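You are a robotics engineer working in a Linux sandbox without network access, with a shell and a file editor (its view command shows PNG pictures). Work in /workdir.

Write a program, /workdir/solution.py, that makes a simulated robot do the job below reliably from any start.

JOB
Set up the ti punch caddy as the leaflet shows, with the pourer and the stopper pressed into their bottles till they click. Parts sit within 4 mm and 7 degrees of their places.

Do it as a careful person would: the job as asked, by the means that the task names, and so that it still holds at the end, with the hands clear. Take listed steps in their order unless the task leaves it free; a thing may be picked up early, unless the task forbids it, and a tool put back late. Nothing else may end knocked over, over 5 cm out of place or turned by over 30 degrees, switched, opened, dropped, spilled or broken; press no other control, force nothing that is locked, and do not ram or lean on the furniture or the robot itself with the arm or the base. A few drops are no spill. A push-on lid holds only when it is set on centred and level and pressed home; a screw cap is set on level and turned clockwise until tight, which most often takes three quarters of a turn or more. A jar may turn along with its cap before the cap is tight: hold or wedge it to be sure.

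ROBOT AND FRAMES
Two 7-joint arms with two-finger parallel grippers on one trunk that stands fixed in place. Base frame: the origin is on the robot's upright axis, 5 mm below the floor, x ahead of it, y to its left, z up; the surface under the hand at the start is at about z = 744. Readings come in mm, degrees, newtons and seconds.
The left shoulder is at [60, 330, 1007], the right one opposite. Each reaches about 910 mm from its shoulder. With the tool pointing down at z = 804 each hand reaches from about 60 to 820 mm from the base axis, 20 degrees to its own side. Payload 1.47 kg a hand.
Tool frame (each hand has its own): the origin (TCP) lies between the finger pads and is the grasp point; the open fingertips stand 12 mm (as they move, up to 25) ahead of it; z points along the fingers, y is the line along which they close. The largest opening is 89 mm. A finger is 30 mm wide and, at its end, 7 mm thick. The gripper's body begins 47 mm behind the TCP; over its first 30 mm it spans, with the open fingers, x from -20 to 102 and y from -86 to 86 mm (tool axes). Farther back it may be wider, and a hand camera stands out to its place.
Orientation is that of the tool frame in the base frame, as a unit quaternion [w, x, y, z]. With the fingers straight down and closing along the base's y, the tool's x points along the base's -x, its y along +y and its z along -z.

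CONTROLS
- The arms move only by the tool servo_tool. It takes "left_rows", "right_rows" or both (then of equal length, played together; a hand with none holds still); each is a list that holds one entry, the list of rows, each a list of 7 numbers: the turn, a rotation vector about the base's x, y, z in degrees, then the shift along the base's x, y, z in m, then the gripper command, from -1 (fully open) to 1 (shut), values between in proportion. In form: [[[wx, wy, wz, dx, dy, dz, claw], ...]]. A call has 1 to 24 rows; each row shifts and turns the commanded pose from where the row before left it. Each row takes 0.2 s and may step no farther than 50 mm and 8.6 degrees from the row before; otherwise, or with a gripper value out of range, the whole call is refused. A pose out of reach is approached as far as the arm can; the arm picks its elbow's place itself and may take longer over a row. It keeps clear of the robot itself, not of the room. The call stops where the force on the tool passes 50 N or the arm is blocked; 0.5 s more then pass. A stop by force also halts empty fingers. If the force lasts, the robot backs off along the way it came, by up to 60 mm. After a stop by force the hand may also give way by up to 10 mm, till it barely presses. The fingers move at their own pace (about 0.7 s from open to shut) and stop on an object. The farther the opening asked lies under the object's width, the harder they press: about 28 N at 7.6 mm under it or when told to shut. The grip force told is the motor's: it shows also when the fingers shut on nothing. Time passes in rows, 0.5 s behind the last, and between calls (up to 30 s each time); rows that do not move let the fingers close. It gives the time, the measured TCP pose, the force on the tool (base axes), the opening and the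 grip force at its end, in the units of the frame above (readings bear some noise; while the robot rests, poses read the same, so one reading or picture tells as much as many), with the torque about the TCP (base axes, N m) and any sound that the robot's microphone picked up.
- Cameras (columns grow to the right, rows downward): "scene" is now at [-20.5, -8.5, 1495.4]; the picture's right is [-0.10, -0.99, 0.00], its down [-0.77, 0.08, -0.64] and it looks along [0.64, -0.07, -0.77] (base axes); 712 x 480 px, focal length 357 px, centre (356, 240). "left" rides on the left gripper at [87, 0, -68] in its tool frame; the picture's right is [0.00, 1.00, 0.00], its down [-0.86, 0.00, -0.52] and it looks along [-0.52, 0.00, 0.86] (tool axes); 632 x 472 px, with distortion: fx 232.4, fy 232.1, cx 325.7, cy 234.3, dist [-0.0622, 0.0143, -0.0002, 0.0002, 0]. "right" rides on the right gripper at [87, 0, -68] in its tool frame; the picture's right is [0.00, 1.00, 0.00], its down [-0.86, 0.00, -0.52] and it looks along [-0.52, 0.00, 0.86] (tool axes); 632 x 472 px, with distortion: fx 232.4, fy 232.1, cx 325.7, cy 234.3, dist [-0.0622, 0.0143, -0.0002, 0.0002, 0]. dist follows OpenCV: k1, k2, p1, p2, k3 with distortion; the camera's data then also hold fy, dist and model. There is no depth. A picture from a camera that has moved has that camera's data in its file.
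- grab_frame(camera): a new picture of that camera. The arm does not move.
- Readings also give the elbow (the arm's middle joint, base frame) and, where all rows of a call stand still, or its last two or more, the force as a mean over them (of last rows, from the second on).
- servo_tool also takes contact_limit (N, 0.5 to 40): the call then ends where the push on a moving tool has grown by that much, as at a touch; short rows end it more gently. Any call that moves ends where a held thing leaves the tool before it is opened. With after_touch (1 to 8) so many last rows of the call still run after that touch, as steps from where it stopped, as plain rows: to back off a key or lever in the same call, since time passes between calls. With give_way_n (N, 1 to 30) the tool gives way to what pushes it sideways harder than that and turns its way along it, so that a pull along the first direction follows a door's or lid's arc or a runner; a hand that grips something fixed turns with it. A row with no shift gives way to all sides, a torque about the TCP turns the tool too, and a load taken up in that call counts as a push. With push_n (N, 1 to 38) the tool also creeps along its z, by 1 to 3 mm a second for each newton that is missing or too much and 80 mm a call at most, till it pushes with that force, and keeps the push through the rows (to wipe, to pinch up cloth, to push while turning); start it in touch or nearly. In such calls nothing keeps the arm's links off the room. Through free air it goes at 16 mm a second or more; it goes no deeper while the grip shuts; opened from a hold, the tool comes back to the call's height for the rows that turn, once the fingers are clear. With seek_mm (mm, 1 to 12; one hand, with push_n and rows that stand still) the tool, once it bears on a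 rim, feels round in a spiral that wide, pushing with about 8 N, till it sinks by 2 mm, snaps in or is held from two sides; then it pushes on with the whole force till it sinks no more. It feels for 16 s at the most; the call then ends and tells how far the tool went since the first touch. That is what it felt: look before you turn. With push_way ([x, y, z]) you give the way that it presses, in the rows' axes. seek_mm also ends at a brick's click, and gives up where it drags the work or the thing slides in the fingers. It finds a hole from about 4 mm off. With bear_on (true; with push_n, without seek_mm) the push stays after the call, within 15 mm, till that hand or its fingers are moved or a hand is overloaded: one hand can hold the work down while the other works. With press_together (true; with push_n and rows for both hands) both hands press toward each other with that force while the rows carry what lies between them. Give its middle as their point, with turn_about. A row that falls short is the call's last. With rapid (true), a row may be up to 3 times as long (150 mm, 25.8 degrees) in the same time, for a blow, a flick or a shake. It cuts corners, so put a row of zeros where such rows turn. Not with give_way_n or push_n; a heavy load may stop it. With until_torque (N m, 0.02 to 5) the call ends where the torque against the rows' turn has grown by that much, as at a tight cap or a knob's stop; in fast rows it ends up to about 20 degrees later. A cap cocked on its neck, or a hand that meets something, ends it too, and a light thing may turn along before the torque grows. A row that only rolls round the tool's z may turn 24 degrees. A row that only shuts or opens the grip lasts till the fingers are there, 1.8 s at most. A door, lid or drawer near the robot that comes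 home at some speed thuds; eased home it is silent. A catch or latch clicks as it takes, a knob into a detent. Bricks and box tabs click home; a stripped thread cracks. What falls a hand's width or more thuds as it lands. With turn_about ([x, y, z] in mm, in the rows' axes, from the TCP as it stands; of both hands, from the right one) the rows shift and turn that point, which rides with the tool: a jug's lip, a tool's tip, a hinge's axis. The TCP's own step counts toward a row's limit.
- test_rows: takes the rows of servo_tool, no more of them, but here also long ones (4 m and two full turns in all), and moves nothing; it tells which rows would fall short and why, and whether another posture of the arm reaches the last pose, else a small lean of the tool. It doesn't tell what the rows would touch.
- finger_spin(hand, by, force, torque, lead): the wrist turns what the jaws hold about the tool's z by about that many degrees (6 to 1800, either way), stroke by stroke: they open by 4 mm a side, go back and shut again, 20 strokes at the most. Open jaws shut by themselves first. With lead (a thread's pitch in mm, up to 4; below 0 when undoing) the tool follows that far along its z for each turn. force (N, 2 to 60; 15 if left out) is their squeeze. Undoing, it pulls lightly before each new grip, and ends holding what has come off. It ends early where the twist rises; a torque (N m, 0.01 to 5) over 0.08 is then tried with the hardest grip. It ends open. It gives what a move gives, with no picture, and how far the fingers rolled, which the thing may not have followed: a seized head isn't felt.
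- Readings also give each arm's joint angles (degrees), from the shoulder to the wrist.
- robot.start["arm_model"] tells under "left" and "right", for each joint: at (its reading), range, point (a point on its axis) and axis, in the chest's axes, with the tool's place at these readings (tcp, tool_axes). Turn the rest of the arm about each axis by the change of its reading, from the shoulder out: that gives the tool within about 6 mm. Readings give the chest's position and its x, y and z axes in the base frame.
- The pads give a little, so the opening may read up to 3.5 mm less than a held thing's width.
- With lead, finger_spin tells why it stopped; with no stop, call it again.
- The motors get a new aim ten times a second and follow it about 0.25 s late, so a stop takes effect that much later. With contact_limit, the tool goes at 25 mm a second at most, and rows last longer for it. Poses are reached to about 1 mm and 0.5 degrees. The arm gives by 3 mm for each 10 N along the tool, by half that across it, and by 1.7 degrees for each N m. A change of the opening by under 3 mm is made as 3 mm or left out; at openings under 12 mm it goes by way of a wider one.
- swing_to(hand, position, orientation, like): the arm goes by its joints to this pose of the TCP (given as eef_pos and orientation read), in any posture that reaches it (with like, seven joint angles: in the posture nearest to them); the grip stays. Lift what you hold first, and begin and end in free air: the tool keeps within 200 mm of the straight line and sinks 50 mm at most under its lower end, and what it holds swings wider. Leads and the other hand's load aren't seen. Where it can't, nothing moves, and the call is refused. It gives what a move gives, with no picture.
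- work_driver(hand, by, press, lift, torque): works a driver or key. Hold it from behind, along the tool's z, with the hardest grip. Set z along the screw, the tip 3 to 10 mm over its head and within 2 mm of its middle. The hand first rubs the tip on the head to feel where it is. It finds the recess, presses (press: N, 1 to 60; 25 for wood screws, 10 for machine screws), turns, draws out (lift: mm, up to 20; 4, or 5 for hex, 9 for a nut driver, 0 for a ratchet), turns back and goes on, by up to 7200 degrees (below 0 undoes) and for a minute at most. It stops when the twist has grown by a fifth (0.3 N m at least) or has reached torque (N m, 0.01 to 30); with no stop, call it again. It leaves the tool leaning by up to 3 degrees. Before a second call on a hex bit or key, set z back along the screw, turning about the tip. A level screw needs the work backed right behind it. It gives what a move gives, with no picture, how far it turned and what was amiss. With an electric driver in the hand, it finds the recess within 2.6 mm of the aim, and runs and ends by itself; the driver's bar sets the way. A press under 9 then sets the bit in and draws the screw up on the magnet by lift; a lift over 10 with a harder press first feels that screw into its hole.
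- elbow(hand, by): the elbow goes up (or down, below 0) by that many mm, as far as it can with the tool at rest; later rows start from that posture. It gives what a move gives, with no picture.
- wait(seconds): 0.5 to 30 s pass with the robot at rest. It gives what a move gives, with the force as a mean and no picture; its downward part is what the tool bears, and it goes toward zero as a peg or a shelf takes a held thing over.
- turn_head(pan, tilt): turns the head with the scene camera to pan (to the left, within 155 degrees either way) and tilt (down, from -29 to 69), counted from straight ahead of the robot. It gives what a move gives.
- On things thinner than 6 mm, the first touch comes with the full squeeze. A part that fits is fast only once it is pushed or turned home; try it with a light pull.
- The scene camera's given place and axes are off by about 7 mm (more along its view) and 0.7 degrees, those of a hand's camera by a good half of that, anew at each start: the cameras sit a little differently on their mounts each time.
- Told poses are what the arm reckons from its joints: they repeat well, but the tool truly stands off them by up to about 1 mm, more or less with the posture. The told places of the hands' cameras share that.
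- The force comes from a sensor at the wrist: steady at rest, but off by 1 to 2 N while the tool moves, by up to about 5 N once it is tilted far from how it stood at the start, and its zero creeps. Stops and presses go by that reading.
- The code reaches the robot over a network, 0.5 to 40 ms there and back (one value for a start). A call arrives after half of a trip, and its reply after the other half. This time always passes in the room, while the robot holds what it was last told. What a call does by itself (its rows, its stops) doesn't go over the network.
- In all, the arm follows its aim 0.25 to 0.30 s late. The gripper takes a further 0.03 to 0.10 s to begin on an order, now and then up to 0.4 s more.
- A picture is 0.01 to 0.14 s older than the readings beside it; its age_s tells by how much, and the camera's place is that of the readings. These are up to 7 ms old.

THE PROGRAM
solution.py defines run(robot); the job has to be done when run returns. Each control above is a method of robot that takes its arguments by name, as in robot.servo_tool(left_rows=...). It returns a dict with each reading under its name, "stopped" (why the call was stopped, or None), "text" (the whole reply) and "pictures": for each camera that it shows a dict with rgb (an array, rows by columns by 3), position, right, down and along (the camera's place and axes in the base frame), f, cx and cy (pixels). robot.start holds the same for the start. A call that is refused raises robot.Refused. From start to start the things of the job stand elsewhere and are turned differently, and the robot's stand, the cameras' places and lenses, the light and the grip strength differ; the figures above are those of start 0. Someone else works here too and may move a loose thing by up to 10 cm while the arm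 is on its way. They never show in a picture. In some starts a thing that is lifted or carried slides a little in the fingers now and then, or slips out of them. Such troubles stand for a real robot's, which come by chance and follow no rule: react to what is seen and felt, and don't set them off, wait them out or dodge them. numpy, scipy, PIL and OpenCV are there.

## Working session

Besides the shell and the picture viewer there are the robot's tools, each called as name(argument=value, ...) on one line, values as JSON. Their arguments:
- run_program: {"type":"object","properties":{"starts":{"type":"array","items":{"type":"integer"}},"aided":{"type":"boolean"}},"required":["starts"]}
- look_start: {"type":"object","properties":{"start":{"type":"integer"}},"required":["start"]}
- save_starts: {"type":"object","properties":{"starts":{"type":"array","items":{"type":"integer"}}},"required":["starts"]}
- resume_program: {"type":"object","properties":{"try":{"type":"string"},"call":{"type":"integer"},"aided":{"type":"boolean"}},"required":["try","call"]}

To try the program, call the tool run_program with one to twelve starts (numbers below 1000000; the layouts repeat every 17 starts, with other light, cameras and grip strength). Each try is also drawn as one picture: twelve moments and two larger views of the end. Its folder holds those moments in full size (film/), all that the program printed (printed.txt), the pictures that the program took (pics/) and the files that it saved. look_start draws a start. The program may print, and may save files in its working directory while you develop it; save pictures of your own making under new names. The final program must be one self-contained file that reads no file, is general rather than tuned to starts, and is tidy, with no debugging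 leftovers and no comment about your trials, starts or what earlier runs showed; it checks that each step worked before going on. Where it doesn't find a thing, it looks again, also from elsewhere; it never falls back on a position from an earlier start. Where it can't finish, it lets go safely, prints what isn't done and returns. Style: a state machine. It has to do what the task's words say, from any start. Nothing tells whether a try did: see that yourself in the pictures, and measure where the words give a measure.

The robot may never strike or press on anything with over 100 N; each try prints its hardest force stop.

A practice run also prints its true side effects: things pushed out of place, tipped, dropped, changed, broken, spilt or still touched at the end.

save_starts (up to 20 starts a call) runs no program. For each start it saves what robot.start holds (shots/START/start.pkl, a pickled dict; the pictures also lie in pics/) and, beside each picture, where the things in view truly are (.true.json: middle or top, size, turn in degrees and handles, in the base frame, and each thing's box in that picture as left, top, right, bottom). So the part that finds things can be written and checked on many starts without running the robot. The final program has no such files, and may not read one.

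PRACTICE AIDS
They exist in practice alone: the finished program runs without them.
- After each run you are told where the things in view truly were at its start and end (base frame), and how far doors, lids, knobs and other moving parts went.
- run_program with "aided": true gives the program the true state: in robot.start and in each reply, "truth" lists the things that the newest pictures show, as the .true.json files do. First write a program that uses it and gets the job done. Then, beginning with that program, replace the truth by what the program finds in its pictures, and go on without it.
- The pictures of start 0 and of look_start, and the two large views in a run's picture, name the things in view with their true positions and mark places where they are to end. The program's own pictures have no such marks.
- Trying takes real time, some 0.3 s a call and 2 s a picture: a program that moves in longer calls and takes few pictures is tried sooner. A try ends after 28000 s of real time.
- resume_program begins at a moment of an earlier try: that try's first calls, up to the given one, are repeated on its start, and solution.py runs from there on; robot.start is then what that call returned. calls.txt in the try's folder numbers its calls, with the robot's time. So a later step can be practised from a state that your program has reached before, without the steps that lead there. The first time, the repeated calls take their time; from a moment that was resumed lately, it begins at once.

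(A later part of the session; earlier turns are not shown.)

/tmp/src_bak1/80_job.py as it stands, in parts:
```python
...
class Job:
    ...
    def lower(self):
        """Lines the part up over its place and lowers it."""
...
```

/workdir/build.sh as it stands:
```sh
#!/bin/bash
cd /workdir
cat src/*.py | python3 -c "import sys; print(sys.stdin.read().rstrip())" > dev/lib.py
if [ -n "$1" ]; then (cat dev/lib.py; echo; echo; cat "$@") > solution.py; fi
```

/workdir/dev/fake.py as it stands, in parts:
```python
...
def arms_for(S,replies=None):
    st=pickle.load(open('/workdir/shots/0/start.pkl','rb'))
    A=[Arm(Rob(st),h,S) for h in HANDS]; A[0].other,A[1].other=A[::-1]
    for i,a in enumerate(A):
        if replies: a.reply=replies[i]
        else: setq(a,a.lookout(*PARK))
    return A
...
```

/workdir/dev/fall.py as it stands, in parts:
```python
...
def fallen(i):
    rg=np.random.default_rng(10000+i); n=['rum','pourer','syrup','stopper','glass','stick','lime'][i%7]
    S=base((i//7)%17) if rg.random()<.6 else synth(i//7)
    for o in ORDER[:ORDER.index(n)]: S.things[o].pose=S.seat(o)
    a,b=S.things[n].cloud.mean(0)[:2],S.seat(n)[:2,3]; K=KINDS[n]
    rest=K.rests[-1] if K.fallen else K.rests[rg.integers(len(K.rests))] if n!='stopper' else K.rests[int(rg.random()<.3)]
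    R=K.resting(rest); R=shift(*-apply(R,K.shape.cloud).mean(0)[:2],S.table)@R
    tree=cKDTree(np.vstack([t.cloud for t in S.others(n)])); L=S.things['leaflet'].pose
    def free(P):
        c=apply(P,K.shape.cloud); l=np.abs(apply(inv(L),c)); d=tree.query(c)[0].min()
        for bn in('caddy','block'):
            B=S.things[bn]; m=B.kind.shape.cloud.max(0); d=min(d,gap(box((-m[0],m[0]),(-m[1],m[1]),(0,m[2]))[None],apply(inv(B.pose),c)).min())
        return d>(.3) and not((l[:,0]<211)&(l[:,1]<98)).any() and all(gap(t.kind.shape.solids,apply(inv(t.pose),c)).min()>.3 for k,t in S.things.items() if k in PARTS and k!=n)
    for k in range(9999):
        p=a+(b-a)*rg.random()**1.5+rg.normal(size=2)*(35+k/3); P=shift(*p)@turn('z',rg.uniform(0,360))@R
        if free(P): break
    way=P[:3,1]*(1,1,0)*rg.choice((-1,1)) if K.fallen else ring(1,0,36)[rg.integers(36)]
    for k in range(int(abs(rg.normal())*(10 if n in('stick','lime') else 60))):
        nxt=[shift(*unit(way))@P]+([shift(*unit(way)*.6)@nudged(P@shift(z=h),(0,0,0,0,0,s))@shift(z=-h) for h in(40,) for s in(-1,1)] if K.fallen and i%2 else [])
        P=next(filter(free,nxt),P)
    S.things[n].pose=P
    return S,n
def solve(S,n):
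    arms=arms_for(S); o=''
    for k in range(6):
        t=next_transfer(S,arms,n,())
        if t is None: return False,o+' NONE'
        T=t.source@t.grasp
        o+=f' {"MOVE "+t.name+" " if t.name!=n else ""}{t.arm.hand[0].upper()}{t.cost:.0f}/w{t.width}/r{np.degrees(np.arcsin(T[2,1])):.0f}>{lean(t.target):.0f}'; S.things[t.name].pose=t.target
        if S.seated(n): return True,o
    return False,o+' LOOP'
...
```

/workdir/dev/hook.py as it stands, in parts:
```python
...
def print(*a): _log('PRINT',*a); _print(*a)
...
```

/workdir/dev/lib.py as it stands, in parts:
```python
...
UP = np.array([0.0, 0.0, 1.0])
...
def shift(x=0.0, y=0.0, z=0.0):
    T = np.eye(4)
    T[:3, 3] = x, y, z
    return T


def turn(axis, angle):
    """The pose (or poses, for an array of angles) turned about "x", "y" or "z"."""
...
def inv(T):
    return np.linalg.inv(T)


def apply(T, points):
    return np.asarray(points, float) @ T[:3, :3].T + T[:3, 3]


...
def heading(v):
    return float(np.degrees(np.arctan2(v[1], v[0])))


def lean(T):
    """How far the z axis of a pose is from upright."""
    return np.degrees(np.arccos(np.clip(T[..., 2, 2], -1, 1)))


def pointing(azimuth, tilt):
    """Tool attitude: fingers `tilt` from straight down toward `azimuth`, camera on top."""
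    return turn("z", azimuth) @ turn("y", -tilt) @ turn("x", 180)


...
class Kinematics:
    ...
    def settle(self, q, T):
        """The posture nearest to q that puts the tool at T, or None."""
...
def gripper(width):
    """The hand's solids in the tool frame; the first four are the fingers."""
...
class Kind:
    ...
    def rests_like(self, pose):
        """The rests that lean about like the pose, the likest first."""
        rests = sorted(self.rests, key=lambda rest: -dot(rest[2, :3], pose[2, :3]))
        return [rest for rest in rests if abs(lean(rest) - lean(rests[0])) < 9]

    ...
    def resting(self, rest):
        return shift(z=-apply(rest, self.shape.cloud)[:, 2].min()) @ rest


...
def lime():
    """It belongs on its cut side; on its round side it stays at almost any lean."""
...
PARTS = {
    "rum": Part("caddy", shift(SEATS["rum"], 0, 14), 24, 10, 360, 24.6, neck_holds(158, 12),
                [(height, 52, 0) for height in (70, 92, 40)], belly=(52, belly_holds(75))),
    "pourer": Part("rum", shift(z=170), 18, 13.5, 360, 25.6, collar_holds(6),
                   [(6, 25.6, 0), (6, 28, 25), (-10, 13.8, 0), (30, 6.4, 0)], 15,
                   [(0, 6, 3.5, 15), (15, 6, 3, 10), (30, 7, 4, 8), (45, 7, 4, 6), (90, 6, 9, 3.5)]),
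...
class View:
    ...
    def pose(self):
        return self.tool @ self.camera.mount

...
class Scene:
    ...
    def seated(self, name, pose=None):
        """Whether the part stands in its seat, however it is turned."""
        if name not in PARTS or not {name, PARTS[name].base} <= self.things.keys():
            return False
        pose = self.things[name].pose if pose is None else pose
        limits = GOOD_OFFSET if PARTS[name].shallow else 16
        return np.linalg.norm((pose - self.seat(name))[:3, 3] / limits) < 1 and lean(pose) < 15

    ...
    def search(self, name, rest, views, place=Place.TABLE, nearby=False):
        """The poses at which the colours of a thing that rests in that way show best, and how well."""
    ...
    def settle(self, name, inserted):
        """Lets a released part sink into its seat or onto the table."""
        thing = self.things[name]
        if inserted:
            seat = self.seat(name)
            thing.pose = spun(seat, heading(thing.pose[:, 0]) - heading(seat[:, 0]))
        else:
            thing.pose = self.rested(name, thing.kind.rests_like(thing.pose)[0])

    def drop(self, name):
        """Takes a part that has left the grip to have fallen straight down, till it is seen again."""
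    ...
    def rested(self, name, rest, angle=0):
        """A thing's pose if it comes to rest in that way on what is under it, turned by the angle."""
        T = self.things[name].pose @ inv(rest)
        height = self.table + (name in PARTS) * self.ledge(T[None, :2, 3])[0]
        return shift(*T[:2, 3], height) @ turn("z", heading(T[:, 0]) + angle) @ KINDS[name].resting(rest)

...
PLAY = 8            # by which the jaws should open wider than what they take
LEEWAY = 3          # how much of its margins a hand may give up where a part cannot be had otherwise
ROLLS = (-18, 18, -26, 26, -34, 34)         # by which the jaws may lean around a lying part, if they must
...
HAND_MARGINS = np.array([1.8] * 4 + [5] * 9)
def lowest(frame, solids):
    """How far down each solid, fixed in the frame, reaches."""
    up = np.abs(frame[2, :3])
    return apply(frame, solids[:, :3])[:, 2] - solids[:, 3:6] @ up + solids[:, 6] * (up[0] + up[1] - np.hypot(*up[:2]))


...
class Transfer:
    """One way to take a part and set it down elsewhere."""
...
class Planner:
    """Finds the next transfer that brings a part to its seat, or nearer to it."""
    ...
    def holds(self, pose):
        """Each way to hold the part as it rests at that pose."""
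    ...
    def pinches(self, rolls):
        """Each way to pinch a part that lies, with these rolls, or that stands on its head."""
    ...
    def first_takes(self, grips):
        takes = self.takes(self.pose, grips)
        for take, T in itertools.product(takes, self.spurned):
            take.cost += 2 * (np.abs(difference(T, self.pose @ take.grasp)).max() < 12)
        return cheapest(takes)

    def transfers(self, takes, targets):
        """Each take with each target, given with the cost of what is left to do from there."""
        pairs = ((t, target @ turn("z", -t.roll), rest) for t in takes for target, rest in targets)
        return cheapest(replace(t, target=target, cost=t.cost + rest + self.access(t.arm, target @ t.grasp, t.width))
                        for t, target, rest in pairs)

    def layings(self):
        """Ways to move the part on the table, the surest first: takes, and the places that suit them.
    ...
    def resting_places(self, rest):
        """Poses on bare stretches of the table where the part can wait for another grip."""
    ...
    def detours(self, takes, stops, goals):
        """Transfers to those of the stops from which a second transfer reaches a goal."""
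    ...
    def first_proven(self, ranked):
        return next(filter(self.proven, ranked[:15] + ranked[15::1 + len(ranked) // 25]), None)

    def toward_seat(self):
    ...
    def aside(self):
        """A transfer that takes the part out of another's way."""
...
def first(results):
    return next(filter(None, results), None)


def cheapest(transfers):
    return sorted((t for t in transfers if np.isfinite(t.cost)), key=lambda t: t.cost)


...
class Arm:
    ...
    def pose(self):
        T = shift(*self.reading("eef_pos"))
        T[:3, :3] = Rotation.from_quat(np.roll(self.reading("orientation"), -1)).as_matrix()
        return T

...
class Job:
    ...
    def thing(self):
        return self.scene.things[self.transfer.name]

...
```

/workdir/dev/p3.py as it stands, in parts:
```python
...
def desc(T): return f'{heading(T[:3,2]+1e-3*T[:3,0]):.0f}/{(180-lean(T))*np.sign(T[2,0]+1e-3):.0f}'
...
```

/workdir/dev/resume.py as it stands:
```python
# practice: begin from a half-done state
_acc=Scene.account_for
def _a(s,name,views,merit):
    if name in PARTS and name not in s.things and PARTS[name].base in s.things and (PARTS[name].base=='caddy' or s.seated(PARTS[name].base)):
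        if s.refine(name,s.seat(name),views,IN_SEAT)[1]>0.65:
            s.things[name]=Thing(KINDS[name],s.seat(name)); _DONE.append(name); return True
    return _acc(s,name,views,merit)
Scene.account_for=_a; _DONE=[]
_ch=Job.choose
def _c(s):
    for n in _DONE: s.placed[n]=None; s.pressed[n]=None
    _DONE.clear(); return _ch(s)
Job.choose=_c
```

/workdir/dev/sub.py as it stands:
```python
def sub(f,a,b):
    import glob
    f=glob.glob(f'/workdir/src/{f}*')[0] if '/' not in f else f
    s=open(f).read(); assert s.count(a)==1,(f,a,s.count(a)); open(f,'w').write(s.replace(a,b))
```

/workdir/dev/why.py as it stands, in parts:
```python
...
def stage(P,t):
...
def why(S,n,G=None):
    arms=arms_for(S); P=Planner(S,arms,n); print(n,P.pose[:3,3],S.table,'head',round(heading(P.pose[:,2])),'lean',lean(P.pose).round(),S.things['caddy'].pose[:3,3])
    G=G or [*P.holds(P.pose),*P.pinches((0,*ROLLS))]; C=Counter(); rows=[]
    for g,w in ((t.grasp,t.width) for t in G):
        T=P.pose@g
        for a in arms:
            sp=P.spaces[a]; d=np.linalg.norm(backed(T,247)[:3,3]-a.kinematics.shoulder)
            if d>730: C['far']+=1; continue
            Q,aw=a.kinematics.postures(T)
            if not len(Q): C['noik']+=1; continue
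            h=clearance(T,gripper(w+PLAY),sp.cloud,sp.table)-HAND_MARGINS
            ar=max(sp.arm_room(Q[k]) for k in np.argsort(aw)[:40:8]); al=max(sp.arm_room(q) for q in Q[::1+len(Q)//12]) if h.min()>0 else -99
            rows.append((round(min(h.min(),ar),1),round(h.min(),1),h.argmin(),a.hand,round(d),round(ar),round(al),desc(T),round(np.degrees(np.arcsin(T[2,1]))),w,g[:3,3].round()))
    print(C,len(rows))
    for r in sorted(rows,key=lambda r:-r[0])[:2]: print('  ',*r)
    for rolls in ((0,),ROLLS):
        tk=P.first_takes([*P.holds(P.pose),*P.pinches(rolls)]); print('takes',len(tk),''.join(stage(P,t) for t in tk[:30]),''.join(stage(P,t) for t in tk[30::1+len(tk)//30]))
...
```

```bash
cd /workdir && for f in runs/0[3-5]*/log.txt; do python - "$f" <<'EOF'
import sys,re
st='';out=[]
for l in open(sys.argv[1]):
    m=re.search(r'\] ([A-Z]+) (\w+)$',l.strip())
    if m: st=m[1]
    m=re.search(r'fit \d+ lime.*tilt (\d+)/(\d+)',l)
    if m:
        e=f'{st[:3].lower()}{m[2]}'
        if not out or out[-1]!=e: out.append(e)
if any(int(re.sub(r'\D','',e))>80 for e in out): print(sys.argv[1].split('/')[1],' '.join(out))
EOF
done; cat dev/limex.py; cat dev/limelog.sh
```

```text
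050_start12 sur0 rea0 lif0 sur138
051_start12 sur138 rea138 lif138 sur138 rea138 lif138 lay63 rel0 rea0 lif0 ins0 sur0
055_start11 sur0 rea0 lif1 sur138 rea138 lif138 lay54 rel0 rea0 lif0 ins0 sur0
# practice: repeated lime insertions
_rg=np.random.default_rng(); _X={'k':0}
def _rel(s):
    s.arm.look(); T=_ST['truth']; l,c=T.get('serving lime'),T.get('punch caddy')
    if not(l and c): return 'unseen'
    d=apply(turn('z',-c['yaw']),np.subtract(l['centre'],c['centre']))-(19.1,0,26)
    return f"{d} t{l['tilt']:.0f} y{wrap(l['yaw']-c['yaw']):.0f}"
def _choose(s):
    s.name='lime'; return State.PLAN if _X['k']<12 else State.FINISH
def _plan(s):
    s.visits.clear(); s.failures.clear()
    near=np.linalg.norm((s.scene.things['lime'].pose-s.scene.seat('lime'))[:3,3])<20
    P=Planner(s.scene,s.arms,'lime')
    if near:
        s.scene.things['lime'].pose[2,3]=max(s.scene.things['lime'].pose[2,3],s.scene.seat('lime')[2,3]); _X['out']=True
    s.transfer=P.aside() if near else P.toward_seat()
    return State.REACH if s.transfer else State.FINISH
_seated=Scene.seated
Scene.seated=lambda s,n,pose=None:False if _X.get('out') and n=='lime' else _seated(s,n,pose)
_lay=Job.lay
def _l(s): _X['out']=False; return _lay(s)
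def _ins(s):
    scene,name,arm=s.scene,'lime',s.arm; part=PARTS[name]; k=_X['k']; _X['k']+=1
    view=arm.look(); scene.track_held(name,view); scene.track(part.base,[view],UNMOVED)
    moved=(scene.seat(name)-s.transfer.target)[:3,3]; s.transfer.target=shift(*moved)@s.transfer.target
    off=apply(turn('z',_rg.uniform(0,360)),((0,1,2)[k//2%3],0,0)); target=shift(*off)@s.transfer.target
    s.bring(shift(z=11)@target,pace=6); o=f'V{k%2} w{arm.width:.0f} {_desc(arm.pose)} above {_rel(s)}'
    if k%2==0:
        s.bring(shift(z=-2.5)@target,pace=2.5,contact_limit=3); o+=f' touch {_rel(s)}'
    else:
        sp=Space(scene,arm,[name,'caddy']); grasp=inv(s.thing.pose)@arm.pose
        def posed(x,z,dip,side):
            frame=shift(*target[:3,3])@turn('z',heading(arm.pose[:,1])+90*side)
            return frame@shift(x,0,z)@turn('y',dip)@inv(frame)@target
        side=max((1,-1),key=lambda d:min(sp.hand_room(posed(0,5,7,d)@grasp,51),8)+(posed(0,5,7,d)@grasp)[2,2]*-5)
        s.bring(posed(-2,11,7,side),pace=6); s.bring(posed(-2,4,7,side),pace=2,contact_limit=2); z=s.thing.pose[2,3]-target[2,3]; o+=f' dip {_rel(s)}'
        s.bring(posed(3,z-1,7,side),pace=1,contact_limit=3); o+=f' slid {_rel(s)}'
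    s.let_go(); scene.settle(name,True); print(o,'END',_rel(s))
    scene.track('lime',[arm.look()],IN_SEAT)
    return State.CHOOSE
Job.choose,Job.plan,Job.insert,Job.lay=_choose,_plan,_ins,_l
for s in "$@"; do awk '/REACH lime/{g=0; printf "\n"} /fit .* lime/&&!g{e=$0; sub(/.*TRUE-err/,"",e); sub(/yaw.*tilt/,"t",e); gsub(/ +/," ",e)} /GRASP lime/{g=1; printf "E%s", e} g==1&&/servo . \[0. 0. 0.\]/{s=$0; sub(/.*, [-0-9.]*, [-0-9.]*\] f/,"",s); z=$0; sub(/\] f.*/,"",z); sub(/.*, /,"",z); sub(/.*, /,"",s); printf "|z%s f%s", z, s} /LIFT/{g=2} /PRINT (lift|carry|lay|insert|grasp)/{printf " XX %s", $4}' runs/$s/log.txt; done | cut -c1-170
```

```bash
cd /workdir && PYTHONPATH=dev:$PYTHONPATH python - <<'EOF'
from sub import sub
sub('35','slants=(20, 35, 50, 60), soft=True','slants=(20, 35, 50, 60, 135), soft=True')
sub('35','# leans from which it topples into its usual rest','# leans at which it is let go to get it off its head, the best first')
sub('60','''        It is set down the way it usually rests. Failing that, one that stands on its head is let
        go aslant, so that it topples into that rest, and one that has fallen stays fallen.
''','''        It is set down the way it usually rests. Failing that, one that stands on its head is let
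        go aslant, so that it topples into that rest or stays part way, and one that has fallen stays fallen.
''')
sub('60','''    """The next transfer for the part; where it is hemmed in, one for the loose part in its way."""
''','''    """The next transfer for the part; where it is hemmed in, one for the loose part in its way.

    A part on its head that cannot be turned over in one go is first laid down part way.
    """
''')
sub('60','''    return transfer or Planner(scene, arms, name, spurned, leeway=LEEWAY).toward_seat()
''','''    planner = Planner(scene, arms, name, spurned, leeway=LEEWAY)
    return transfer or planner.toward_seat() or (planner.aside() if lean(planner.pose) > 110 else None)
''')
EOF
./build.sh; cd dev; export OMP_NUM_THREADS=1 OPENBLAS_NUM_THREADS=1; python fall.py 567:lime $(seq 6 7 200)
```

```text
ok  6 lime [582. -25.] lean 179 66s  L1/w51/r0>135 R2/w51/r0>135 R6/w51/r0>35 L1/w51/r3>0
ok  567:lime lime [ 669. -218.] lean 179 72s  R1/w51/r-0>135 R2/w51/r0>135 L5/w51/r0>35 L0/w51/r0>0
ok  20 lime [732. -18.] lean 179 46s  L1/w51/r-1>135 L3/w51/r0>135 L6/w51/r0>35 L1/w51/r-2>0
ok  13 lime [630. 320.] lean 179 62s  L1/w51/r-1>135 L3/w51/r0>135 L6/w51/r0>35 L1/w51/r3>0
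BAD 27 lime [ 660. -192.] lean 179 14s  R1/w51/r1>135 NONE
BAD 34 lime [604. -54.] lean 179 19s  L1/w51/r1>135 NONE
ok  48 lime [ 764. -311.] lean 179 56s  R1/w51/r1>135 R3/w51/r0>135 L6/w51/r0>35 R1/w51/r3>0
ok  41 lime [561.  53.] lean 179 88s  L1/w51/r0>135 R2/w51/r0>135 R7/w51/r0>35 R1/w51/r-3>0
ok  55 lime [ 714. -214.] lean 179 40s  L1/w51/r-1>135 L3/w51/r0>135 R7/w51/r0>50 L1/w51/r0>0
BAD 69 lime [ 825. -133.] lean 179 14s  R2/w51/r-1>135 NONE
ok  62 lime [568.  87.] lean 179 39s  R1/w51/r0>135 L7/w51/r0>50 L0/w51/r0>0
BAD 83 lime [ 381. -204.] lean 179 23s  L1/w51/r1>135 NONE
BAD 90 lime [763. -50.] lean 179 10s  R1/w51/r-1>135 NONE
BAD 76 lime [570.  80.] lean 179 35s  L1/w51/r1>135 NONE
BAD 104 lime [ 798. -132.] lean 179 13s  R1/w51/r1>135 NONE
BAD 97 lime [590. -12.] lean 179 31s  R1/w51/r-1>135 NONE
BAD 111 lime [ 480. -142.] lean 179 23s  R1/w51/r1>135 NONE
ok  118 lime [831. 280.] lean 179 32s  L1/w51/r0>135 L4/w51/r0>135 L12/w51/r18>50 L1/w51/r0>0
ok  125 lime [494. 141.] lean 179 45s  L1/w51/r0>135 R7/w51/r0>35 L1/w51/r3>0
BAD 132 lime [516. 134.] lean 179 28s  L1/w51/r-1>135 NONE
BAD 139 lime [638.  43.] lean 179 18s  R1/w51/r-1>135 NONE
ok  146 lime [680. 141.] lean 179 39s  L1/w51/r0>135 L2/w51/r0>135 L9/w51/r-13>60 R1/w51/r-0>0
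ok  153 lime [467.  64.] lean 179 49s  L1/w51/r0>135 L1/w51/r0>135 L5/w51/r0>50 L0/w51/r0>0
BAD 160 lime [511.  86.] lean 179 22s  L1/w51/r-1>135 NONE
BAD 167 lime [ 700. -204.] lean 179 16s  L1/w51/r1>135 NONE
BAD 174 lime [ 706. -173.] lean 179 16s  R1/w51/r1>135 NONE
BAD 188 lime [ 597. -183.] lean 179 19s  R1/w51/r-1>135 NONE
BAD 195 lime [ 771. -299.] lean 179 10s  R1/w51/r-1>135 NONE
ok  181 lime [ 498. -172.] lean 179 65s  L1/w51/r0>135 L7/w51/r-18>135 R8/w51/r0>50 L0/w51/r0>0
```

```bash
cd /workdir && cp old/src56/*.py src/ && PYTHONPATH=dev:$PYTHONPATH python - <<'EOF'
from sub import sub
sub('35','slants=(20, 35, 50, 60), soft=True','slants=(20, 35, 50, 60), halfway=135, soft=True')
sub('35','''# leans from which it topples into its usual rest
''','''# leans from which it topples into its usual rest
    halfway: float = 0              # a lean at which it stays, on the way from its head to that rest
''')
sub('60','''    def pinches(self, rolls):
        """Each way to pinch a part that lies, with these rolls, or that stands on its head."""
        pads = (8, 0), (6, 8), (6, -8), (3.5, 0), (4, 11.5), (4, -11.5), (2.5, 12.5), (1.5, 0)
        on_head = lean(self.pose) > 150
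        for (height, width, skew), flip, tilt, (from_tip, aside) in itertools.product(
                self.part.pinches * int(lean(self.pose) > 30), (0, 180), (*range(-30, 46, 15), 54, 58, 62), pads):
            for azimuth in {heading(self.pose[:, 0 if on_head else 2]) + flip + side * skew for side in (1, -1)}:
                grasp = (inv(self.pose) @ shift(*apply(self.pose, height * UP)) @ pointing(azimuth, tilt)
''','''    def pinches(self, pose, rolls):
        """Each way to pinch the part as it lies at that pose, with these rolls, or stands on its head."""
        pads = (8, 0), (6, 8), (6, -8), (3.5, 0), (4, 11.5), (4, -11.5), (2.5, 12.5), (1.5, 0)
        on_head = lean(pose) > 150
        for (height, width, skew), flip, tilt, (from_tip, aside) in itertools.product(
                self.part.pinches * int(lean(pose) > 30), (0, 180), (*range(-30, 46, 15), 54, 58, 62), pads):
            for azimuth in {heading(pose[:, 0 if on_head else 2]) + flip + side * skew for side in (1, -1)}:
                grasp = (inv(pose) @ shift(*apply(pose, height * UP)) @ pointing(azimuth, tilt)
''')
sub('60','''    def fits(self, grasp, width):
''','''    def grips(self, pose, rest, rolls=(0,)):
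        """Each way to take the part at that pose that lets it be set down in that rest."""
        nips = [Transfer(8, self.name, grasp, width) for grasp, width in self.part.nips]
        return [t for t in (*self.holds(pose), *self.pinches(pose, rolls), *nips)
                if (lowest(rest @ turn("z", -t.roll) @ t.grasp, gripper(t.width + PLAY)) > HAND_MARGINS).all()]

    def fits(self, grasp, width):
''')
sub('60','''        nips = [Transfer(8, self.name, grasp, width) for grasp, width in self.part.nips]
        for rolls, rest in itertools.product(((0,), ROLLS), map(self.kind.resting, rests)):
            takes = self.first_takes(
                t for t in (*self.holds(self.pose), *self.pinches(rolls), *nips)
                if (lowest(rest @ turn("z", -t.roll) @ t.grasp, gripper(t.width + PLAY)) > HAND_MARGINS).all())
            if takes:
''','''        for rolls, rest in itertools.product(((0,), ROLLS), map(self.kind.resting, rests)):
            if takes := self.first_takes(self.grips(self.pose, rest, rolls)):
''')
sub('60','''        return first(self.first_proven(cheapest(direct + self.detours(takes, places, goals)))
                     for takes, places in self.layings()) or self.first_proven(direct)
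''','''        ranked = (cheapest(direct + self.detours(takes, places, goals)) for takes, places in self.layings())
        return first(map(self.first_proven, ranked)) or self.first_proven(direct) or self.part_way()

    def part_way(self):
        """A transfer that lays an upturned part down so that a second grip can turn it over."""
        if not (self.part.halfway and lean(self.pose) > 110):
            return None
        rest, slant = (self.kind.resting(turn("y", angle)) for angle in (self.part.halfway, self.part.slants[-2]))
        seconds = self.grips(rest, slant)
        stops = [(stop, t.cost) for stop in self.resting_places(rest) for t in self.takes(stop, seconds)[:1]]
        takes = self.first_takes(self.grips(self.pose, rest, (0, *ROLLS)))
        return self.first_proven(self.transfers(takes[:60], stops))
''')
EOF
sed -i 's/P.pinches(/P.pinches(P.pose,/g' dev/why.py
./build.sh; awk 'length>120' dev/lib.py; cd dev; export OMP_NUM_THREADS=1 OPENBLAS_NUM_THREADS=1; python fall.py 567:lime $(seq 6 7 200)
sed 's/rest=K.rests\[-1\] if K.fallen/rest=K.rests[2] if K.fallen/' fall.py > fall135.py; echo; python fall135.py $(seq 6 7 200)
```

```text
ok  567:lime lime [ 669. -218.] lean 179 49s  R2/w51/r-0>135 R7/w51/r0>35 R1/w51/r-2>0
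ok  6 lime [582. -25.] lean 179 65s  R2/w51/r-1>135 R4/w51/r0>135 R5/w51/r0>35 L1/w51/r3>0
ok  13 lime [630. 320.] lean 179 63s  L2/w51/r-1>135 L4/w51/r0>135 L4/w51/r0>35 L1/w51/r3>0
ok  20 lime [732. -18.] lean 179 56s  L2/w51/r-1>135 R4/w51/r0>135 L6/w51/r0>35 L1/w51/r-2>0
ok  27 lime [ 660. -192.] lean 179 62s  R2/w51/r1>135 L4/w51/r0>135 L5/w51/r0>35 R0/w51/r0>0
BAD 34 lime [604. -54.] lean 179 54s  L2/w51/r1>135 NONE
ok  41 lime [561.  53.] lean 179 51s  L2/w51/r0>135 R6/w51/r0>35 R0/w51/r0>0
ok  48 lime [ 764. -311.] lean 179 74s  R2/w51/r1>135 R4/w51/r0>135 L6/w51/r0>35 R1/w51/r3>0
ok  55 lime [ 714. -214.] lean 179 66s  L2/w51/r-1>135 L4/w51/r0>135 R7/w51/r0>35 R1/w51/r3>0
BAD 62 lime [568.  87.] lean 179 74s  L2/w51/r1>135 NONE
BAD 69 lime [ 825. -133.] lean 179 62s  R4/w51/r-1>135 NONE
BAD 76 lime [570.  80.] lean 179 59s  L2/w51/r1>135 NONE
BAD 83 lime [ 381. -204.] lean 179 68s  L2/w51/r1>135 NONE
BAD 90 lime [763. -50.] lean 179 45s  R2/w51/r-1>135 NONE
BAD 104 lime [ 798. -132.] lean 179 50s  R2/w51/r1>135 NONE
BAD 97 lime [590. -12.] lean 179 63s  R2/w51/r-1>135 NONE
ok  111 lime [ 480. -142.] lean 179 77s  L2/w51/r0>135 L5/w51/r0>135 R6/w51/r0>35 R1/w51/r-3>0
Still running in the background as job /tmp/bash_jobs.1000/b65c2696508a (pid 11967).
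```

```bash
kill -- -$(cat /tmp/bash_jobs.1000/b65c2696508a/pid); cd /workdir/dev; export OMP_NUM_THREADS=1 OPENBLAS_NUM_THREADS=1; cat > why6.py <<'EOF'
from why import *
from fall import fallen
S,n=fallen(int(sys.argv[1])); arms=arms_for(S); t=Planner(S,arms,n).part_way(); S.things[n].pose=t.target
P=Planner(S,arms,n); K=P.kind; print(P.pose[:3,3],heading(P.pose[:,2]))
for sl in (20,35,50,60):
    rest=K.resting(turn('y',sl)); G=P.grips(P.pose,rest); tk=P.first_takes(G)
    print(sl,[desc(P.pose@g.grasp) for g in G],'takes',[(t.arm.hand[0],desc(P.pose@t.grasp),round(t.cost,1),stage(P,t)) for t in tk])
    places=P.resting_places(rest); print('  transfers',len(P.transfers(tk,[(T,0) for T in places])),'holds',len(list(P.holds(places[0]))))
rest=K.resting(turn('y',135)); print([desc(P.pose@g.grasp) for g in P.grips(rest,K.resting(turn('y',50)))])
EOF
python why6.py 34 & python why6.py 90 > /tmp/o2; wait; cat /tmp/o2
```

```text
[ 500.  -120.   756.1] 135.0
20 ['-56/-91'] takes []
  transfers 0 holds 162
35 [] takes []
  transfers 0 holds 90
50 [] takes []
  transfers 0 holds 48
60 [] takes []
  transfers 0 holds 42
['23/-139', '17/-129', '29/-149', '29/149', '23/139', '16/129', '41/-131', '32/-121', '52/-142', '52/142', '41/131', '32/121', '77/-99', '77/-99', '77/-99', '77/-99', '77/-99', '77/-99', '86/-87', '86/-87', '86/-87', '67/111', '67/111', '67/111', '67/111', '67/111', '67/111', '67/111', '67/111', '61/117', '61/117', '61/117', '61/117', '61/117', '61/117', '61/117', '61/117', '57/120', '57/120', '57/120', '57/120', '57/120', '57/120', '57/120', '57/120', '54/123', '54/123', '54/123', '54/123', '54/123', '54/123', '54/123', '54/123']
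[ 620.  -220.   766.5] -165.00000000000003
20 ['4/-91', '4/91'] takes []
  transfers 0 holds 162
35 ['4/-91', '4/91'] takes []
  transfers 0 holds 90
50 ['4/-91', '4/91'] takes []
  transfers 0 holds 48
60 [] takes []
  transfers 0 holds 42
['-24/-104', '-32/-112', '-15/-98', '-15/98', '-24/104', '-32/112', '-34/-93', '-44/-101', '-23/-85', '-23/85', '-34/93', '-43/101', '-64/-58', '-64/-58', '-64/-58', '-64/-58', '-64/-58', '-64/-58', '-79/-49', '-79/-49', '-79/-49', '-53/69', '-53/69', '-53/69', '-53/69', '-53/69', '-53/69', '-53/69', '-53/69', '-47/76', '-47/76', '-47/76', '-47/76', '-47/76', '-47/76', '-47/76', '-47/76', '-44/79', '-44/79', '-44/79', '-44/79', '-44/79', '-44/79', '-44/79', '-44/79', '-42/82', '-42/82', '-42/82', '-42/82', '-42/82', '-42/82', '-42/82', '-42/82']
```

```bash
cd /workdir && PYTHONPATH=dev:$PYTHONPATH python - <<'EOF'
from sub import sub
sub('50','''        else:
            thing.pose = self.rested(name, thing.kind.rests_like(thing.pose)[0])
''','''        else:
            if not PARTS[name].period:      # a round part's rests are given with its x axis downward
                thing.pose = thing.pose @ turn("z", heading(-thing.pose[2]))
            thing.pose = self.rested(name, thing.kind.rests_like(thing.pose)[0])
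''')
sub('dev/fall.py','''S.things[t.name].pose=t.target
''','''S.things[t.name].pose=t.target; S.settle(t.name,S.seated(t.name))
''')
EOF
./build.sh; cd dev; export OMP_NUM_THREADS=1 OPENBLAS_NUM_THREADS=1; timeout 560 python fall.py 567:lime $(seq 6 7 110)
```

```text
ok  6 lime [582. -25.] lean 179 52s  R2/w51/r-1>135 R4/w51/r0>35 L0/w51/r0>0
ok  567:lime lime [ 669. -218.] lean 179 62s  R2/w51/r-0>135 L5/w51/r0>35 L0/w51/r0>0
ok  13 lime [630. 320.] lean 179 47s  L2/w51/r-1>135 L6/w51/r0>35 L0/w51/r0>0
ok  20 lime [732. -18.] lean 179 42s  L2/w51/r-1>135 L5/w51/r0>35 L0/w51/r0>0
ok  27 lime [ 660. -192.] lean 179 47s  R2/w51/r1>135 R4/w51/r0>35 R0/w51/r0>0
ok  34 lime [604. -54.] lean 179 45s  L2/w51/r1>135 L6/w51/r0>35 R1/w51/r0>0
ok  41 lime [561.  53.] lean 179 49s  L2/w51/r0>135 R6/w51/r0>35 R1/w51/r0>0
ok  48 lime [ 764. -311.] lean 179 49s  R2/w51/r1>135 R5/w51/r0>35 R0/w51/r0>0
ok  55 lime [ 714. -214.] lean 179 46s  L2/w51/r-1>135 R6/w51/r0>35 R1/w51/r0>0
ok  62 lime [568.  87.] lean 179 47s  L2/w51/r1>135 L7/w51/r0>35 R1/w51/r0>0
ok  69 lime [ 825. -133.] lean 179 48s  R4/w51/r-1>135 R5/w51/r0>35 R1/w51/r0>0
ok  76 lime [570.  80.] lean 179 50s  L2/w51/r1>135 R6/w51/r0>35 R0/w51/r0>0
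ok  90 lime [763. -50.] lean 179 44s  R2/w51/r-1>135 R4/w51/r0>35 R0/w51/r0>0
ok  83 lime [ 381. -204.] lean 179 51s  L2/w51/r1>135 R6/w51/r0>35 L0/w51/r0>0
ok  97 lime [590. -12.] lean 179 47s  R2/w51/r-1>135 R7/w51/r0>35 L1/w51/r0>0
ok  104 lime [ 798. -132.] lean 179 49s  R2/w51/r1>135 R5/w51/r0>35 R1/w51/r0>0
```

```bash
cd /workdir/dev; export OMP_NUM_THREADS=1 OPENBLAS_NUM_THREADS=1; sed 's/rest=K.rests\[-1\] if K.fallen/rest=K.rests[2] if K.fallen/' fall.py > fall135.py; timeout 570 python fall135.py $(seq 6 7 170)
```

```text
ok  13 lime [630. 320.] lean 135 29s  L7/w51/r0>35 L1/w51/r0>0
ok  6 lime [582. -25.] lean 135 31s  R7/w51/r0>35 L0/w51/r0>0
ok  20 lime [732. -18.] lean 135 16s  L5/w51/r0>50 L0/w51/r0>0
ok  27 lime [ 660. -192.] lean 135 27s  R6/w51/r0>35 R0/w51/r0>0
ok  34 lime [604. -54.] lean 135 26s  R5/w51/r0>35 R1/w51/r0>0
ok  41 lime [561.  53.] lean 135 28s  L4/w51/r0>35 R0/w51/r0>0
ok  48 lime [ 764. -311.] lean 135 30s  R6/w51/r0>35 R0/w51/r0>0
ok  55 lime [ 714. -214.] lean 135 18s  R5/w51/r0>50 R1/w51/r0>0
ok  62 lime [568.  87.] lean 135 18s  R10/w51/r18>50 R1/w51/r0>0
ok  76 lime [570.  80.] lean 135 19s  L5/w51/r0>50 R0/w51/r0>0
BAD 69 lime [ 820. -134.] lean 135 42s  NONE
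ok  90 lime [763. -50.] lean 135 19s  L4/w51/r0>50 L0/w51/r0>0
ok  83 lime [ 381. -204.] lean 135 33s  R9/w51/r0>35 L1/w51/r0>0
ok  97 lime [659. 118.] lean 135 51s  R5/w51/r-13>135 R7/w51/r0>35 L1/w51/r0>0
ok  104 lime [ 798. -132.] lean 135 48s  R10/w51/r-18>60 L5/w51/r0>35 R0/w51/r0>0
ok  111 lime [ 480. -142.] lean 135 17s  R5/w51/r0>50 R0/w51/r0>0
ok  125 lime [494. 141.] lean 135 33s  R5/w51/r0>35 L0/w51/r0>0
ok  132 lime [516. 134.] lean 135 18s  L5/w51/r0>50 L0/w51/r0>0
ok  118 lime [831. 280.] lean 135 65s  L2/w51/r0>135 L6/w51/r0>60 L0/w51/r0>0
ok  139 lime [638.  43.] lean 135 16s  L8/w51/r0>50 L0/w51/r0>0
ok  153 lime [492. 150.] lean 135 20s  L10/w51/r-18>50 R1/w51/r0>0
ok  146 lime [680. 141.] lean 135 54s  L2/w51/r0>135 L5/w51/r0>35 R0/w51/r0>0
ok  160 lime [511.  86.] lean 135 31s  L5/w51/r0>35 R0/w51/r0>0
ok  167 lime [ 700. -204.] lean 135 34s  R9/w51/r0>35 R0/w51/r0>0
```

```bash
cd /workdir && ./build.sh dev/hook.py dev/resume.py; tail -2 runs/057_start567/calls.txt; awk 'length>120' dev/lib.py
```

```text
408 639.8 s swing_to
409 641.1 s swing_to
```

resume_program(try="057_start567", call=409, aided=true)

```text
start 567: the program ran to its end; ended at 1023 s after 228 calls; force stops 0; side effects: none; picture: runs/058_start567/film.png
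truly, at the start (base frame, mm): punch caddy middle [637.0, 8.0, 755.0], turned -90.0 degrees; small rum bottle middle [770.0, 56.0, 821.0], turned -57.0 degrees; small syrup bottle middle [641.0, -301.0, 799.0], turned -129.0 degrees; serving lime middle [719.0, -318.0, 748.0], turned -92.0 degrees; small punch glass middle [756.0, 297.0, 771.0], turned 176.0 degrees; forked swizzle stick middle [756.0, -170.0, 745.0], turned -70.0 degrees; rum pourer middle [454.0, -74.0, 749.0], turned -123.0 degrees; syrup stopper middle [471.0, -178.0, 748.0], turned 143.0 degrees; drying block middle [543.0, 0.0, 751.0], turned -89.0 degrees
truly, at the end (base frame, mm): punch caddy middle [637.0, 8.0, 755.0], turned -90.0 degrees; small rum bottle middle [637.0, 130.0, 835.0], turned -90.0 degrees; small syrup bottle middle [638.0, 56.0, 817.0], turned -88.0 degrees; serving lime middle [636.0, -12.0, 781.0], turned 38.0 degrees; small punch glass middle [638.0, -81.0, 795.0], turned 137.0 degrees; forked swizzle stick middle [637.0, -138.0, 841.0], turned 54.0 degrees; rum pourer middle [637.0, 131.0, 942.0], turned -90.0 degrees; syrup stopper middle [638.0, 56.0, 879.0], turned -169.0 degrees
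The caddy is set up.
time 1023 calls 228 pics 46 cpu 133
```

```bash
cd /workdir && ./L 567 "PLAN lime" 130 | grep -v "swing" | cut -c1-150 | awk '/fit/{if(++n>2) next} !/fit/{n=0} {print}' | head -90
```

```text
[34 675s] PLAN lime
[34 675s] plan lime right cost 2.0 w 51 11/15 > -135/-29 [ 669.5 -217. 760.1] [420. 0. 761.1]
[34 675s] REACH lime
[35 706s] servo r [0. 0. 0.] p [420.7 -380.0 1110.0] f [0.1 0.2 0.5] w 67.7 g 0 
[38 710s] fit 31 lime [10] d [-2.3 -0.9 -0.3 0. -0. 0. ] met 1.00 ev 1.00 
[38 710s] fit 32 lime [10] d [-2.3 -0.8 -0.3 0. -0. -0. ] met 1.00 ev 1.00 
[38 710s] GRASP lime
[39 711s] servo r [ 2.9 0.3 -19.9] p [654.5 -220.2 804.4] f [0.2 0.3 0.2] w 67.7 g 0 
[40 714s] servo r [ 8.9 1.7 -33.8] c4 p [663.5 -218.3 770.1] f [0.1 0.2 0.5] w 67.7 g 0 
[41 715s] servo r [0. 0. 0.] p [663.4 -218.3 770.3] f [0.2 0.3 0.5] w 49.1 g 7 
[41 715s] LIFT lime
[42 718s] servo r [-0.2 0.3 61.8] p [663.3 -218.3 831.9] f [0.1 0.1 0.2] w 48.8 g 8 
[44 719s] fit 35 lime [11] d [ 0.1 0.6 -0.5 -0. -0. 0. ] met 0.74 ev 0.72 E [-1.1 -0. -1.1] yaw -146 tilt 179/180
[44 719s] CARRY lime
[46 722s] LAY lime
[48 723s] fit 36 lime [12] d [ 0.2 -0.2 0.2 -0. 0. 0. ] met 0.47 ev 0.63 E [-0.8 -0.5 -0.1] yaw -137 tilt 135/136
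[49 726s] servo r [ -0.6 0.2 -55.9] p [422.7 3.5 777.7] f [0.2 0.3 0.3] w 48.8 g 8 
[50 728s] servo r [-0. 0. -8.] c3 p [423.0 3.3 771.6] f [-0.1 0.0 0.9] w 48.8 g 8 TOUCH
[50 728s] RELEASE lime
[51 729s] servo r [0. 0. 0.] p [422.9 3.4 771.6] f [0.0 0.2 0.6] w 66.8 g 0 
[52 730s] servo r [ 5.1 5.2 13.1] p [427.7 7.7 784.0] f [0.1 -0.1 0.5] w 66.8 g 0 
[53 731s] servo r [13.5 12.9 34.2] p [440.9 21.6 818.9] f [-0.2 0.3 0.3] w 66.4 g 0 
[55 732s] fit 37 lime [13] d [ 2.3 -1.9 -0.4 0. 0. -13.8] met 0.83 ev 0.84 E [-2.1 -0.7 1.2] yaw -155 tilt 135/138
[55 732s] fit 38 lime [13] d [ 2.3 -1.9 -0.4 0. -0. -14.6] met 0.83 ev 0.83 E [-1.9 -0.9 1.2] yaw -153 tilt 135/138
[55 732s] PLAN lime
[55 732s] plan lime left cost 5.6 w 51 28/62 > -180/-38 [422.2 -1.2 760.7] [520. 240. 751.]
[55 732s] REACH lime
[58 768s] servo l [0. 0. 0.] p [420.2 380.1 1110.0] f [0.4 0.6 1.4] w 66.8 g 0 
[62 774s] fit 41 lime [14] d [ 1.3 2. 0.1 0. -0. 7.6] met 1.00 ev 0.92 E [-0.4 0.9 1.7] yaw -151 tilt 135/138
[62 774s] fit 42 lime [14] d [ 1.4 2.1 0.1 0. -0. 4.8] met 0.99 ev 0.92 E [-0.3 0.9 1.7] yaw -151 tilt 135/138
[62 774s] GRASP lime
[63 775s] servo l [19.8 5. -8.9] p [386.0 -26.0 782.0] f [0.7 1.3 2.0] w 66.8 g 0 
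[64 777s] servo l [ 25.3 17.8 -16.4] c4 p [411.1 -7.0 766.1] f [0.3 1.5 2.0] w 66.8 g 0 
[65 778s] servo l [0. 0. 0.] p [411.2 -6.8 766.2] f [0.4 1.7 2.0] w 47.2 g 3 
[66 780s] servo l [0. 0. 0.] p [411.1 -7.0 766.3] f [0.1 1.2 2.3] w 46.1 g 12 
[66 780s] LIFT lime
[67 782s] servo l [-0.4 0.7 62.6] p [410.7 -6.4 828.6] f [0.2 1.8 1.2] w 46.1 g 12 
[69 783s] fit 45 lime [15] d [-0. -0.4 -0. 0. -0. 0. ] met 0.98 ev 0.99 E [-0.3 0.8 1.9] yaw -151 tilt 135/138
[69 783s] CARRY lime
[72 789s] LAY lime
[74 790s] fit 46 lime [16] d [ 0. 0.1 -0. 0. -0. 0. ] met 0.72 ev 0.68 E [ 2.2 0.3 -0.4] yaw 151 tilt 35/41
[75 793s] servo l [ -0.2 -0.2 -55.6] p [527.6 240.0 769.7] f [-0.5 2.5 -0.3] w 45.5 g 11 
[76 794s] servo l [-0. 0. -8.] c3 p [527.9 240.0 765.2] f [-0.7 2.3 -0.3] w 45.5 g 11 TOUCH
[76 794s] RELEASE lime
[77 796s] servo l [0. 0. 0.] p [527.9 240.0 765.2] f [-0.6 2.2 -0.2] w 66.8 g 0 
[78 796s] servo l [ 9.3 -0.1 11.8] p [537.0 240.2 777.4] f [-0.6 2.3 -0.7] w 66.8 g 0 
[79 798s] servo l [24.6 0.2 31.9] p [561.0 240.9 808.5] f [-0.7 2.2 -0.6] w 66.8 g 0 
[81 799s] fit 47 lime [17] d [ 0.4 0.7 0. -0. 0. 0. ] met 0.98 ev 0.86 E [0.1 0.5 0.4] yaw 157 tilt 0/0
[81 799s] fit 48 lime [17] d [ 0.4 0.7 0. -0. 0. 0. ] met 0.98 ev 0.86 E [0.1 0.5 0.4] yaw 157 tilt 0/0
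[81 799s] PLAN lime
[81 799s] plan lime right cost 0.5 w 51 45/30 > 60/30 [521.1 240.5 736.4] [638.7 -12.2 769.3]
[81 799s] REACH lime
[87 828s] fit 49 lime [18] d [-0.1 0.4 0. -0. -0. -0. ] met 1.00 ev 1.00 E [-0. 0.9 0.4] yaw 157 tilt 0/0
[87 828s] fit 50 lime [18] d [-0.1 0.4 0. -0. -0. -0. ] met 1.00 ev 1.00 E [-0. 0.9 0.4] yaw 157 tilt 0/0
[87 828s] GRASP lime
[88 830s] servo r [ 7.1 6.3 -16.5] p [507.8 225.8 797.4] f [0.3 0.2 0.5] w 66.8 g 0 
[89 833s] servo r [ 12.4 12.4 -30.3] c4 p [520.3 238.7 765.6] f [0.1 0.2 0.5] w 66.8 g 0 
[90 834s] servo r [0. 0. 0.] p [520.3 238.8 765.7] f [0.0 0.5 0.8] w 46.1 g 1 
[91 836s] servo r [0. 0. 0.] p [520.3 238.6 765.7] f [0.1 0.3 0.6] w 45.2 g 6 
[91 836s] LIFT lime
[92 837s] servo r [ 0.3 -1.4 27.5] p [520.7 237.2 793.0] f [0.0 0.3 0.2] w 45.2 g 6 
[94 838s] fit 51 lime [19] d [-0.2 0.2 -0.1 0. 0. -0. ] met 0.87 ev 0.95 E [-0. -0.1 -0.4] yaw 157 tilt 0/0
[94 838s] CARRY lime
[97 843s] INSERT lime
[99 844s] fit 52 lime [20] d [ 0.3 -0.2 -0.1 0. -0. 0. ] met 0.76 ev 0.99 E [ 0.7 -0.1 -0.4] yaw 157 tilt 0/0
[99 844s] fit 53 caddy [20] d [-0.9 0.1 0. -0. -0. 0. ] met 0.93 ev 0.33 E [0.7 0.8 0.3] yaw 0 tilt 0/0
[100 846s] servo r [ -2.7 0.1 -21.3] p [635.2 -13.8 809.7] f [0.1 0.2 0.0] w 45.2 g 6 
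[101 847s] servo r [ -0. -0. -13.5] c3 p [635.5 -14.3 802.3] f [0.6 0.0 0.7] w 45.2 g 6 TOUCH
[101 847s] RELEASE lime
[102 848s] servo r [0. 0. 0.] p [635.4 -14.2 802.3] f [0.0 0.5 0.4] w 67.1 g 0 
[103 849s] servo r [-3.8 -6.4 13. ] p [630.8 -19.9 815.3] f [0.5 0.3 0.2] w 67.1 g 0 
[104 850s] servo r [-10.8 -16.5 34.7] p [620.6 -36.8 850.0] f [-0.3 0.3 0.1] w 67.1 g 0 
[104 850s] INSPECT lime
[113 860s] test every row is in reach
[114 863s] servo r [-38.7 45.4 -40.4] p [495.2 30.6 830.3] f [0.0 0.4 0.5] w 67.1 g 0 
[117 865s] fit 54 caddy [21 22 23] d [ 0.4 -0.2 0.2 -0. 0. 0. ] met 0.94 ev 0.69 E [1.1 0.6 0.6] yaw 0 tilt 0/0
[117 865s] fit 55 lime [21 22 23] d [-0.8 0.2 0.9 0. -0. -0. ] met 1.00 ev 1.00 E [ 1.3 -0.1 1.5] yaw 157 tilt 0/0
[117 865s] CHOOSE lime
[117 865s] PLAN glass
[117 865s] plan glass left cost 0.1 w 56 0/15 > -39/15 [755.9 297.8 736.4] [638.4 -80.8 760.6]
[117 865s] REACH glass
[120 872s] servo l [0. 0. 0.] p [420.3 379.9 1110.1] f [0.4 0.7 1.1] w 71.6 g 0 
[124 876s] fit 56 glass [24] d [ 0.5 -0.6 -0. -0. -0. 0. ] met 0.95 ev 0.84 E [0.3 0.2 0.3] yaw -32 tilt 0/0
[124 876s] fit 57 glass [24] d [ 0.5 -0.6 -0. -0. -0. 0. ] met 0.95 ev 0.84 E [0.3 0.2 0.3] yaw -32 tilt 0/0
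[124 876s] GRASP glass
[125 877s] servo l [ 5.8 -0.8 -20. ] p [746.0 296.8 842.8] f [0.5 0.8 0.6] w 71.6 g 0 
[126 879s] servo l [ 9.1 -0. -33.8] c4 p [755.2 296.6 808.9] f [0.5 0.8 0.7] w 71.6 g 0 
[127 880s] servo l [0. 0. 0.] p [755.0 297.2 809.2] f [0.5 0.8 0.7] w 55.3 g 28 
[127 880s] LIFT glass
[128 882s] servo l [ 0.1 -0. 26.7] p [754.9 297.3 835.4] f [0.5 0.4 -0.5] w 55.3 g 28 
```

```bash
cd /workdir && ./build.sh && cp dev/lib.py solution.py && cd dev; export OMP_NUM_THREADS=1 OPENBLAS_NUM_THREADS=1; python fall.py $(seq 300 509 | awk '$1%7!=6') > /tmp/fall.txt 2>&1; awk '{print $3,$1}' /tmp/fall.txt | sort | uniq -c; grep BAD /tmp/fall.txt
```

```text
      1 glass BAD
     29 glass ok
     30 pourer ok
      1 rum BAD
     29 rum ok
     30 stick ok
      1 stopper BAD
     29 stopper ok
      2 syrup BAD
     28 syrup ok
BAD 310 syrup [799. 107.] lean 90 4s  NONE
BAD 366 syrup [1023.  137.] lean 90 2s  NONE
BAD 392 rum [843. 169.] lean 90 4s  NONE
BAD 459 glass [793.  64.] lean 84 6s  NONE
BAD 472 stopper [922. -75.] lean 90 5s  NONE
```

```bash
cd /workdir && ./build.sh && cp dev/lib.py solution.py && cp dev/lib.py dev/lib59.py && cp -r src old/src59 && python -c "import solution" && awk 'length>120' solution.py | wc -l && grep -n "open(\|pickle\|truth\|_log\|practice" solution.py; diff dev/lib56.py solution.py
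```

```text
0
560a561
>     halfway: float = 0              # a lean at which it stays, on the way from its head to that rest
603c604
<                  [(3, 51, 0)], slants=(20, 35, 50, 60), soft=True),
---
>                  [(3, 51, 0)], slants=(20, 35, 50, 60), halfway=135, soft=True),
1201a1203,1204
>             if not PARTS[name].period:      # a round part's rests are given with its x axis downward
>                 thing.pose = thing.pose @ turn("z", heading(-thing.pose[2]))
1472,1473c1475,1476
<     def pinches(self, rolls):
<         """Each way to pinch a part that lies, with these rolls, or that stands on its head."""
---
>     def pinches(self, pose, rolls):
>         """Each way to pinch the part as it lies at that pose, with these rolls, or stands on its head."""
1475c1478
<         on_head = lean(self.pose) > 150
---
>         on_head = lean(pose) > 150
1477,1479c1480,1482
<                 self.part.pinches * int(lean(self.pose) > 30), (0, 180), (*range(-30, 46, 15), 54, 58, 62), pads):
<             for azimuth in {heading(self.pose[:, 0 if on_head else 2]) + flip + side * skew for side in (1, -1)}:
<                 grasp = (inv(self.pose) @ shift(*apply(self.pose, height * UP)) @ pointing(azimuth, tilt)
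---
>                 self.part.pinches * int(lean(pose) > 30), (0, 180), (*range(-30, 46, 15), 54, 58, 62), pads):
>             for azimuth in {heading(pose[:, 0 if on_head else 2]) + flip + side * skew for side in (1, -1)}:
>                 grasp = (inv(pose) @ shift(*apply(pose, height * UP)) @ pointing(azimuth, tilt)
1485a1489,1494
>     def grips(self, pose, rest, rolls=(0,)):
>         """Each way to take the part at that pose that lets it be set down in that rest."""
>         nips = [Transfer(8, self.name, grasp, width) for grasp, width in self.part.nips]
>         return [t for t in (*self.holds(pose), *self.pinches(pose, rolls), *nips)
>                 if (lowest(rest @ turn("z", -t.roll) @ t.grasp, gripper(t.width + PLAY)) > HAND_MARGINS).all()]
> 
1531d1539
<         nips = [Transfer(8, self.name, grasp, width) for grasp, width in self.part.nips]
1533,1536c1541
<             takes = self.first_takes(
<                 t for t in (*self.holds(self.pose), *self.pinches(rolls), *nips)
<                 if (lowest(rest @ turn("z", -t.roll) @ t.grasp, gripper(t.width + PLAY)) > HAND_MARGINS).all())
<             if takes:
---
>             if takes := self.first_takes(self.grips(self.pose, rest, rolls)):
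1597,1598c1602,1613
<         return first(self.first_proven(cheapest(direct + self.detours(takes, places, goals)))
<                      for takes, places in self.layings()) or self.first_proven(direct)
---
>         ranked = (cheapest(direct + self.detours(takes, places, goals)) for takes, places in self.layings())
>         return first(map(self.first_proven, ranked)) or self.first_proven(direct) or self.part_way()
> 
>     def part_way(self):
>         """A transfer that lays an upturned part down so that a second grip can turn it over."""
>         if not (self.part.halfway and lean(self.pose) > 110):
>             return None
>         rest, slant = (self.kind.resting(turn("y", angle)) for angle in (self.part.halfway, self.part.slants[-2]))
>         seconds = self.grips(rest, slant)
>         stops = [(stop, t.cost) for stop in self.resting_places(rest) for t in self.takes(stop, seconds)[:1]]
>         takes = self.first_takes(self.grips(self.pose, rest, (0, *ROLLS)))
>         return self.first_proven(self.transfers(takes[:60], stops))
```

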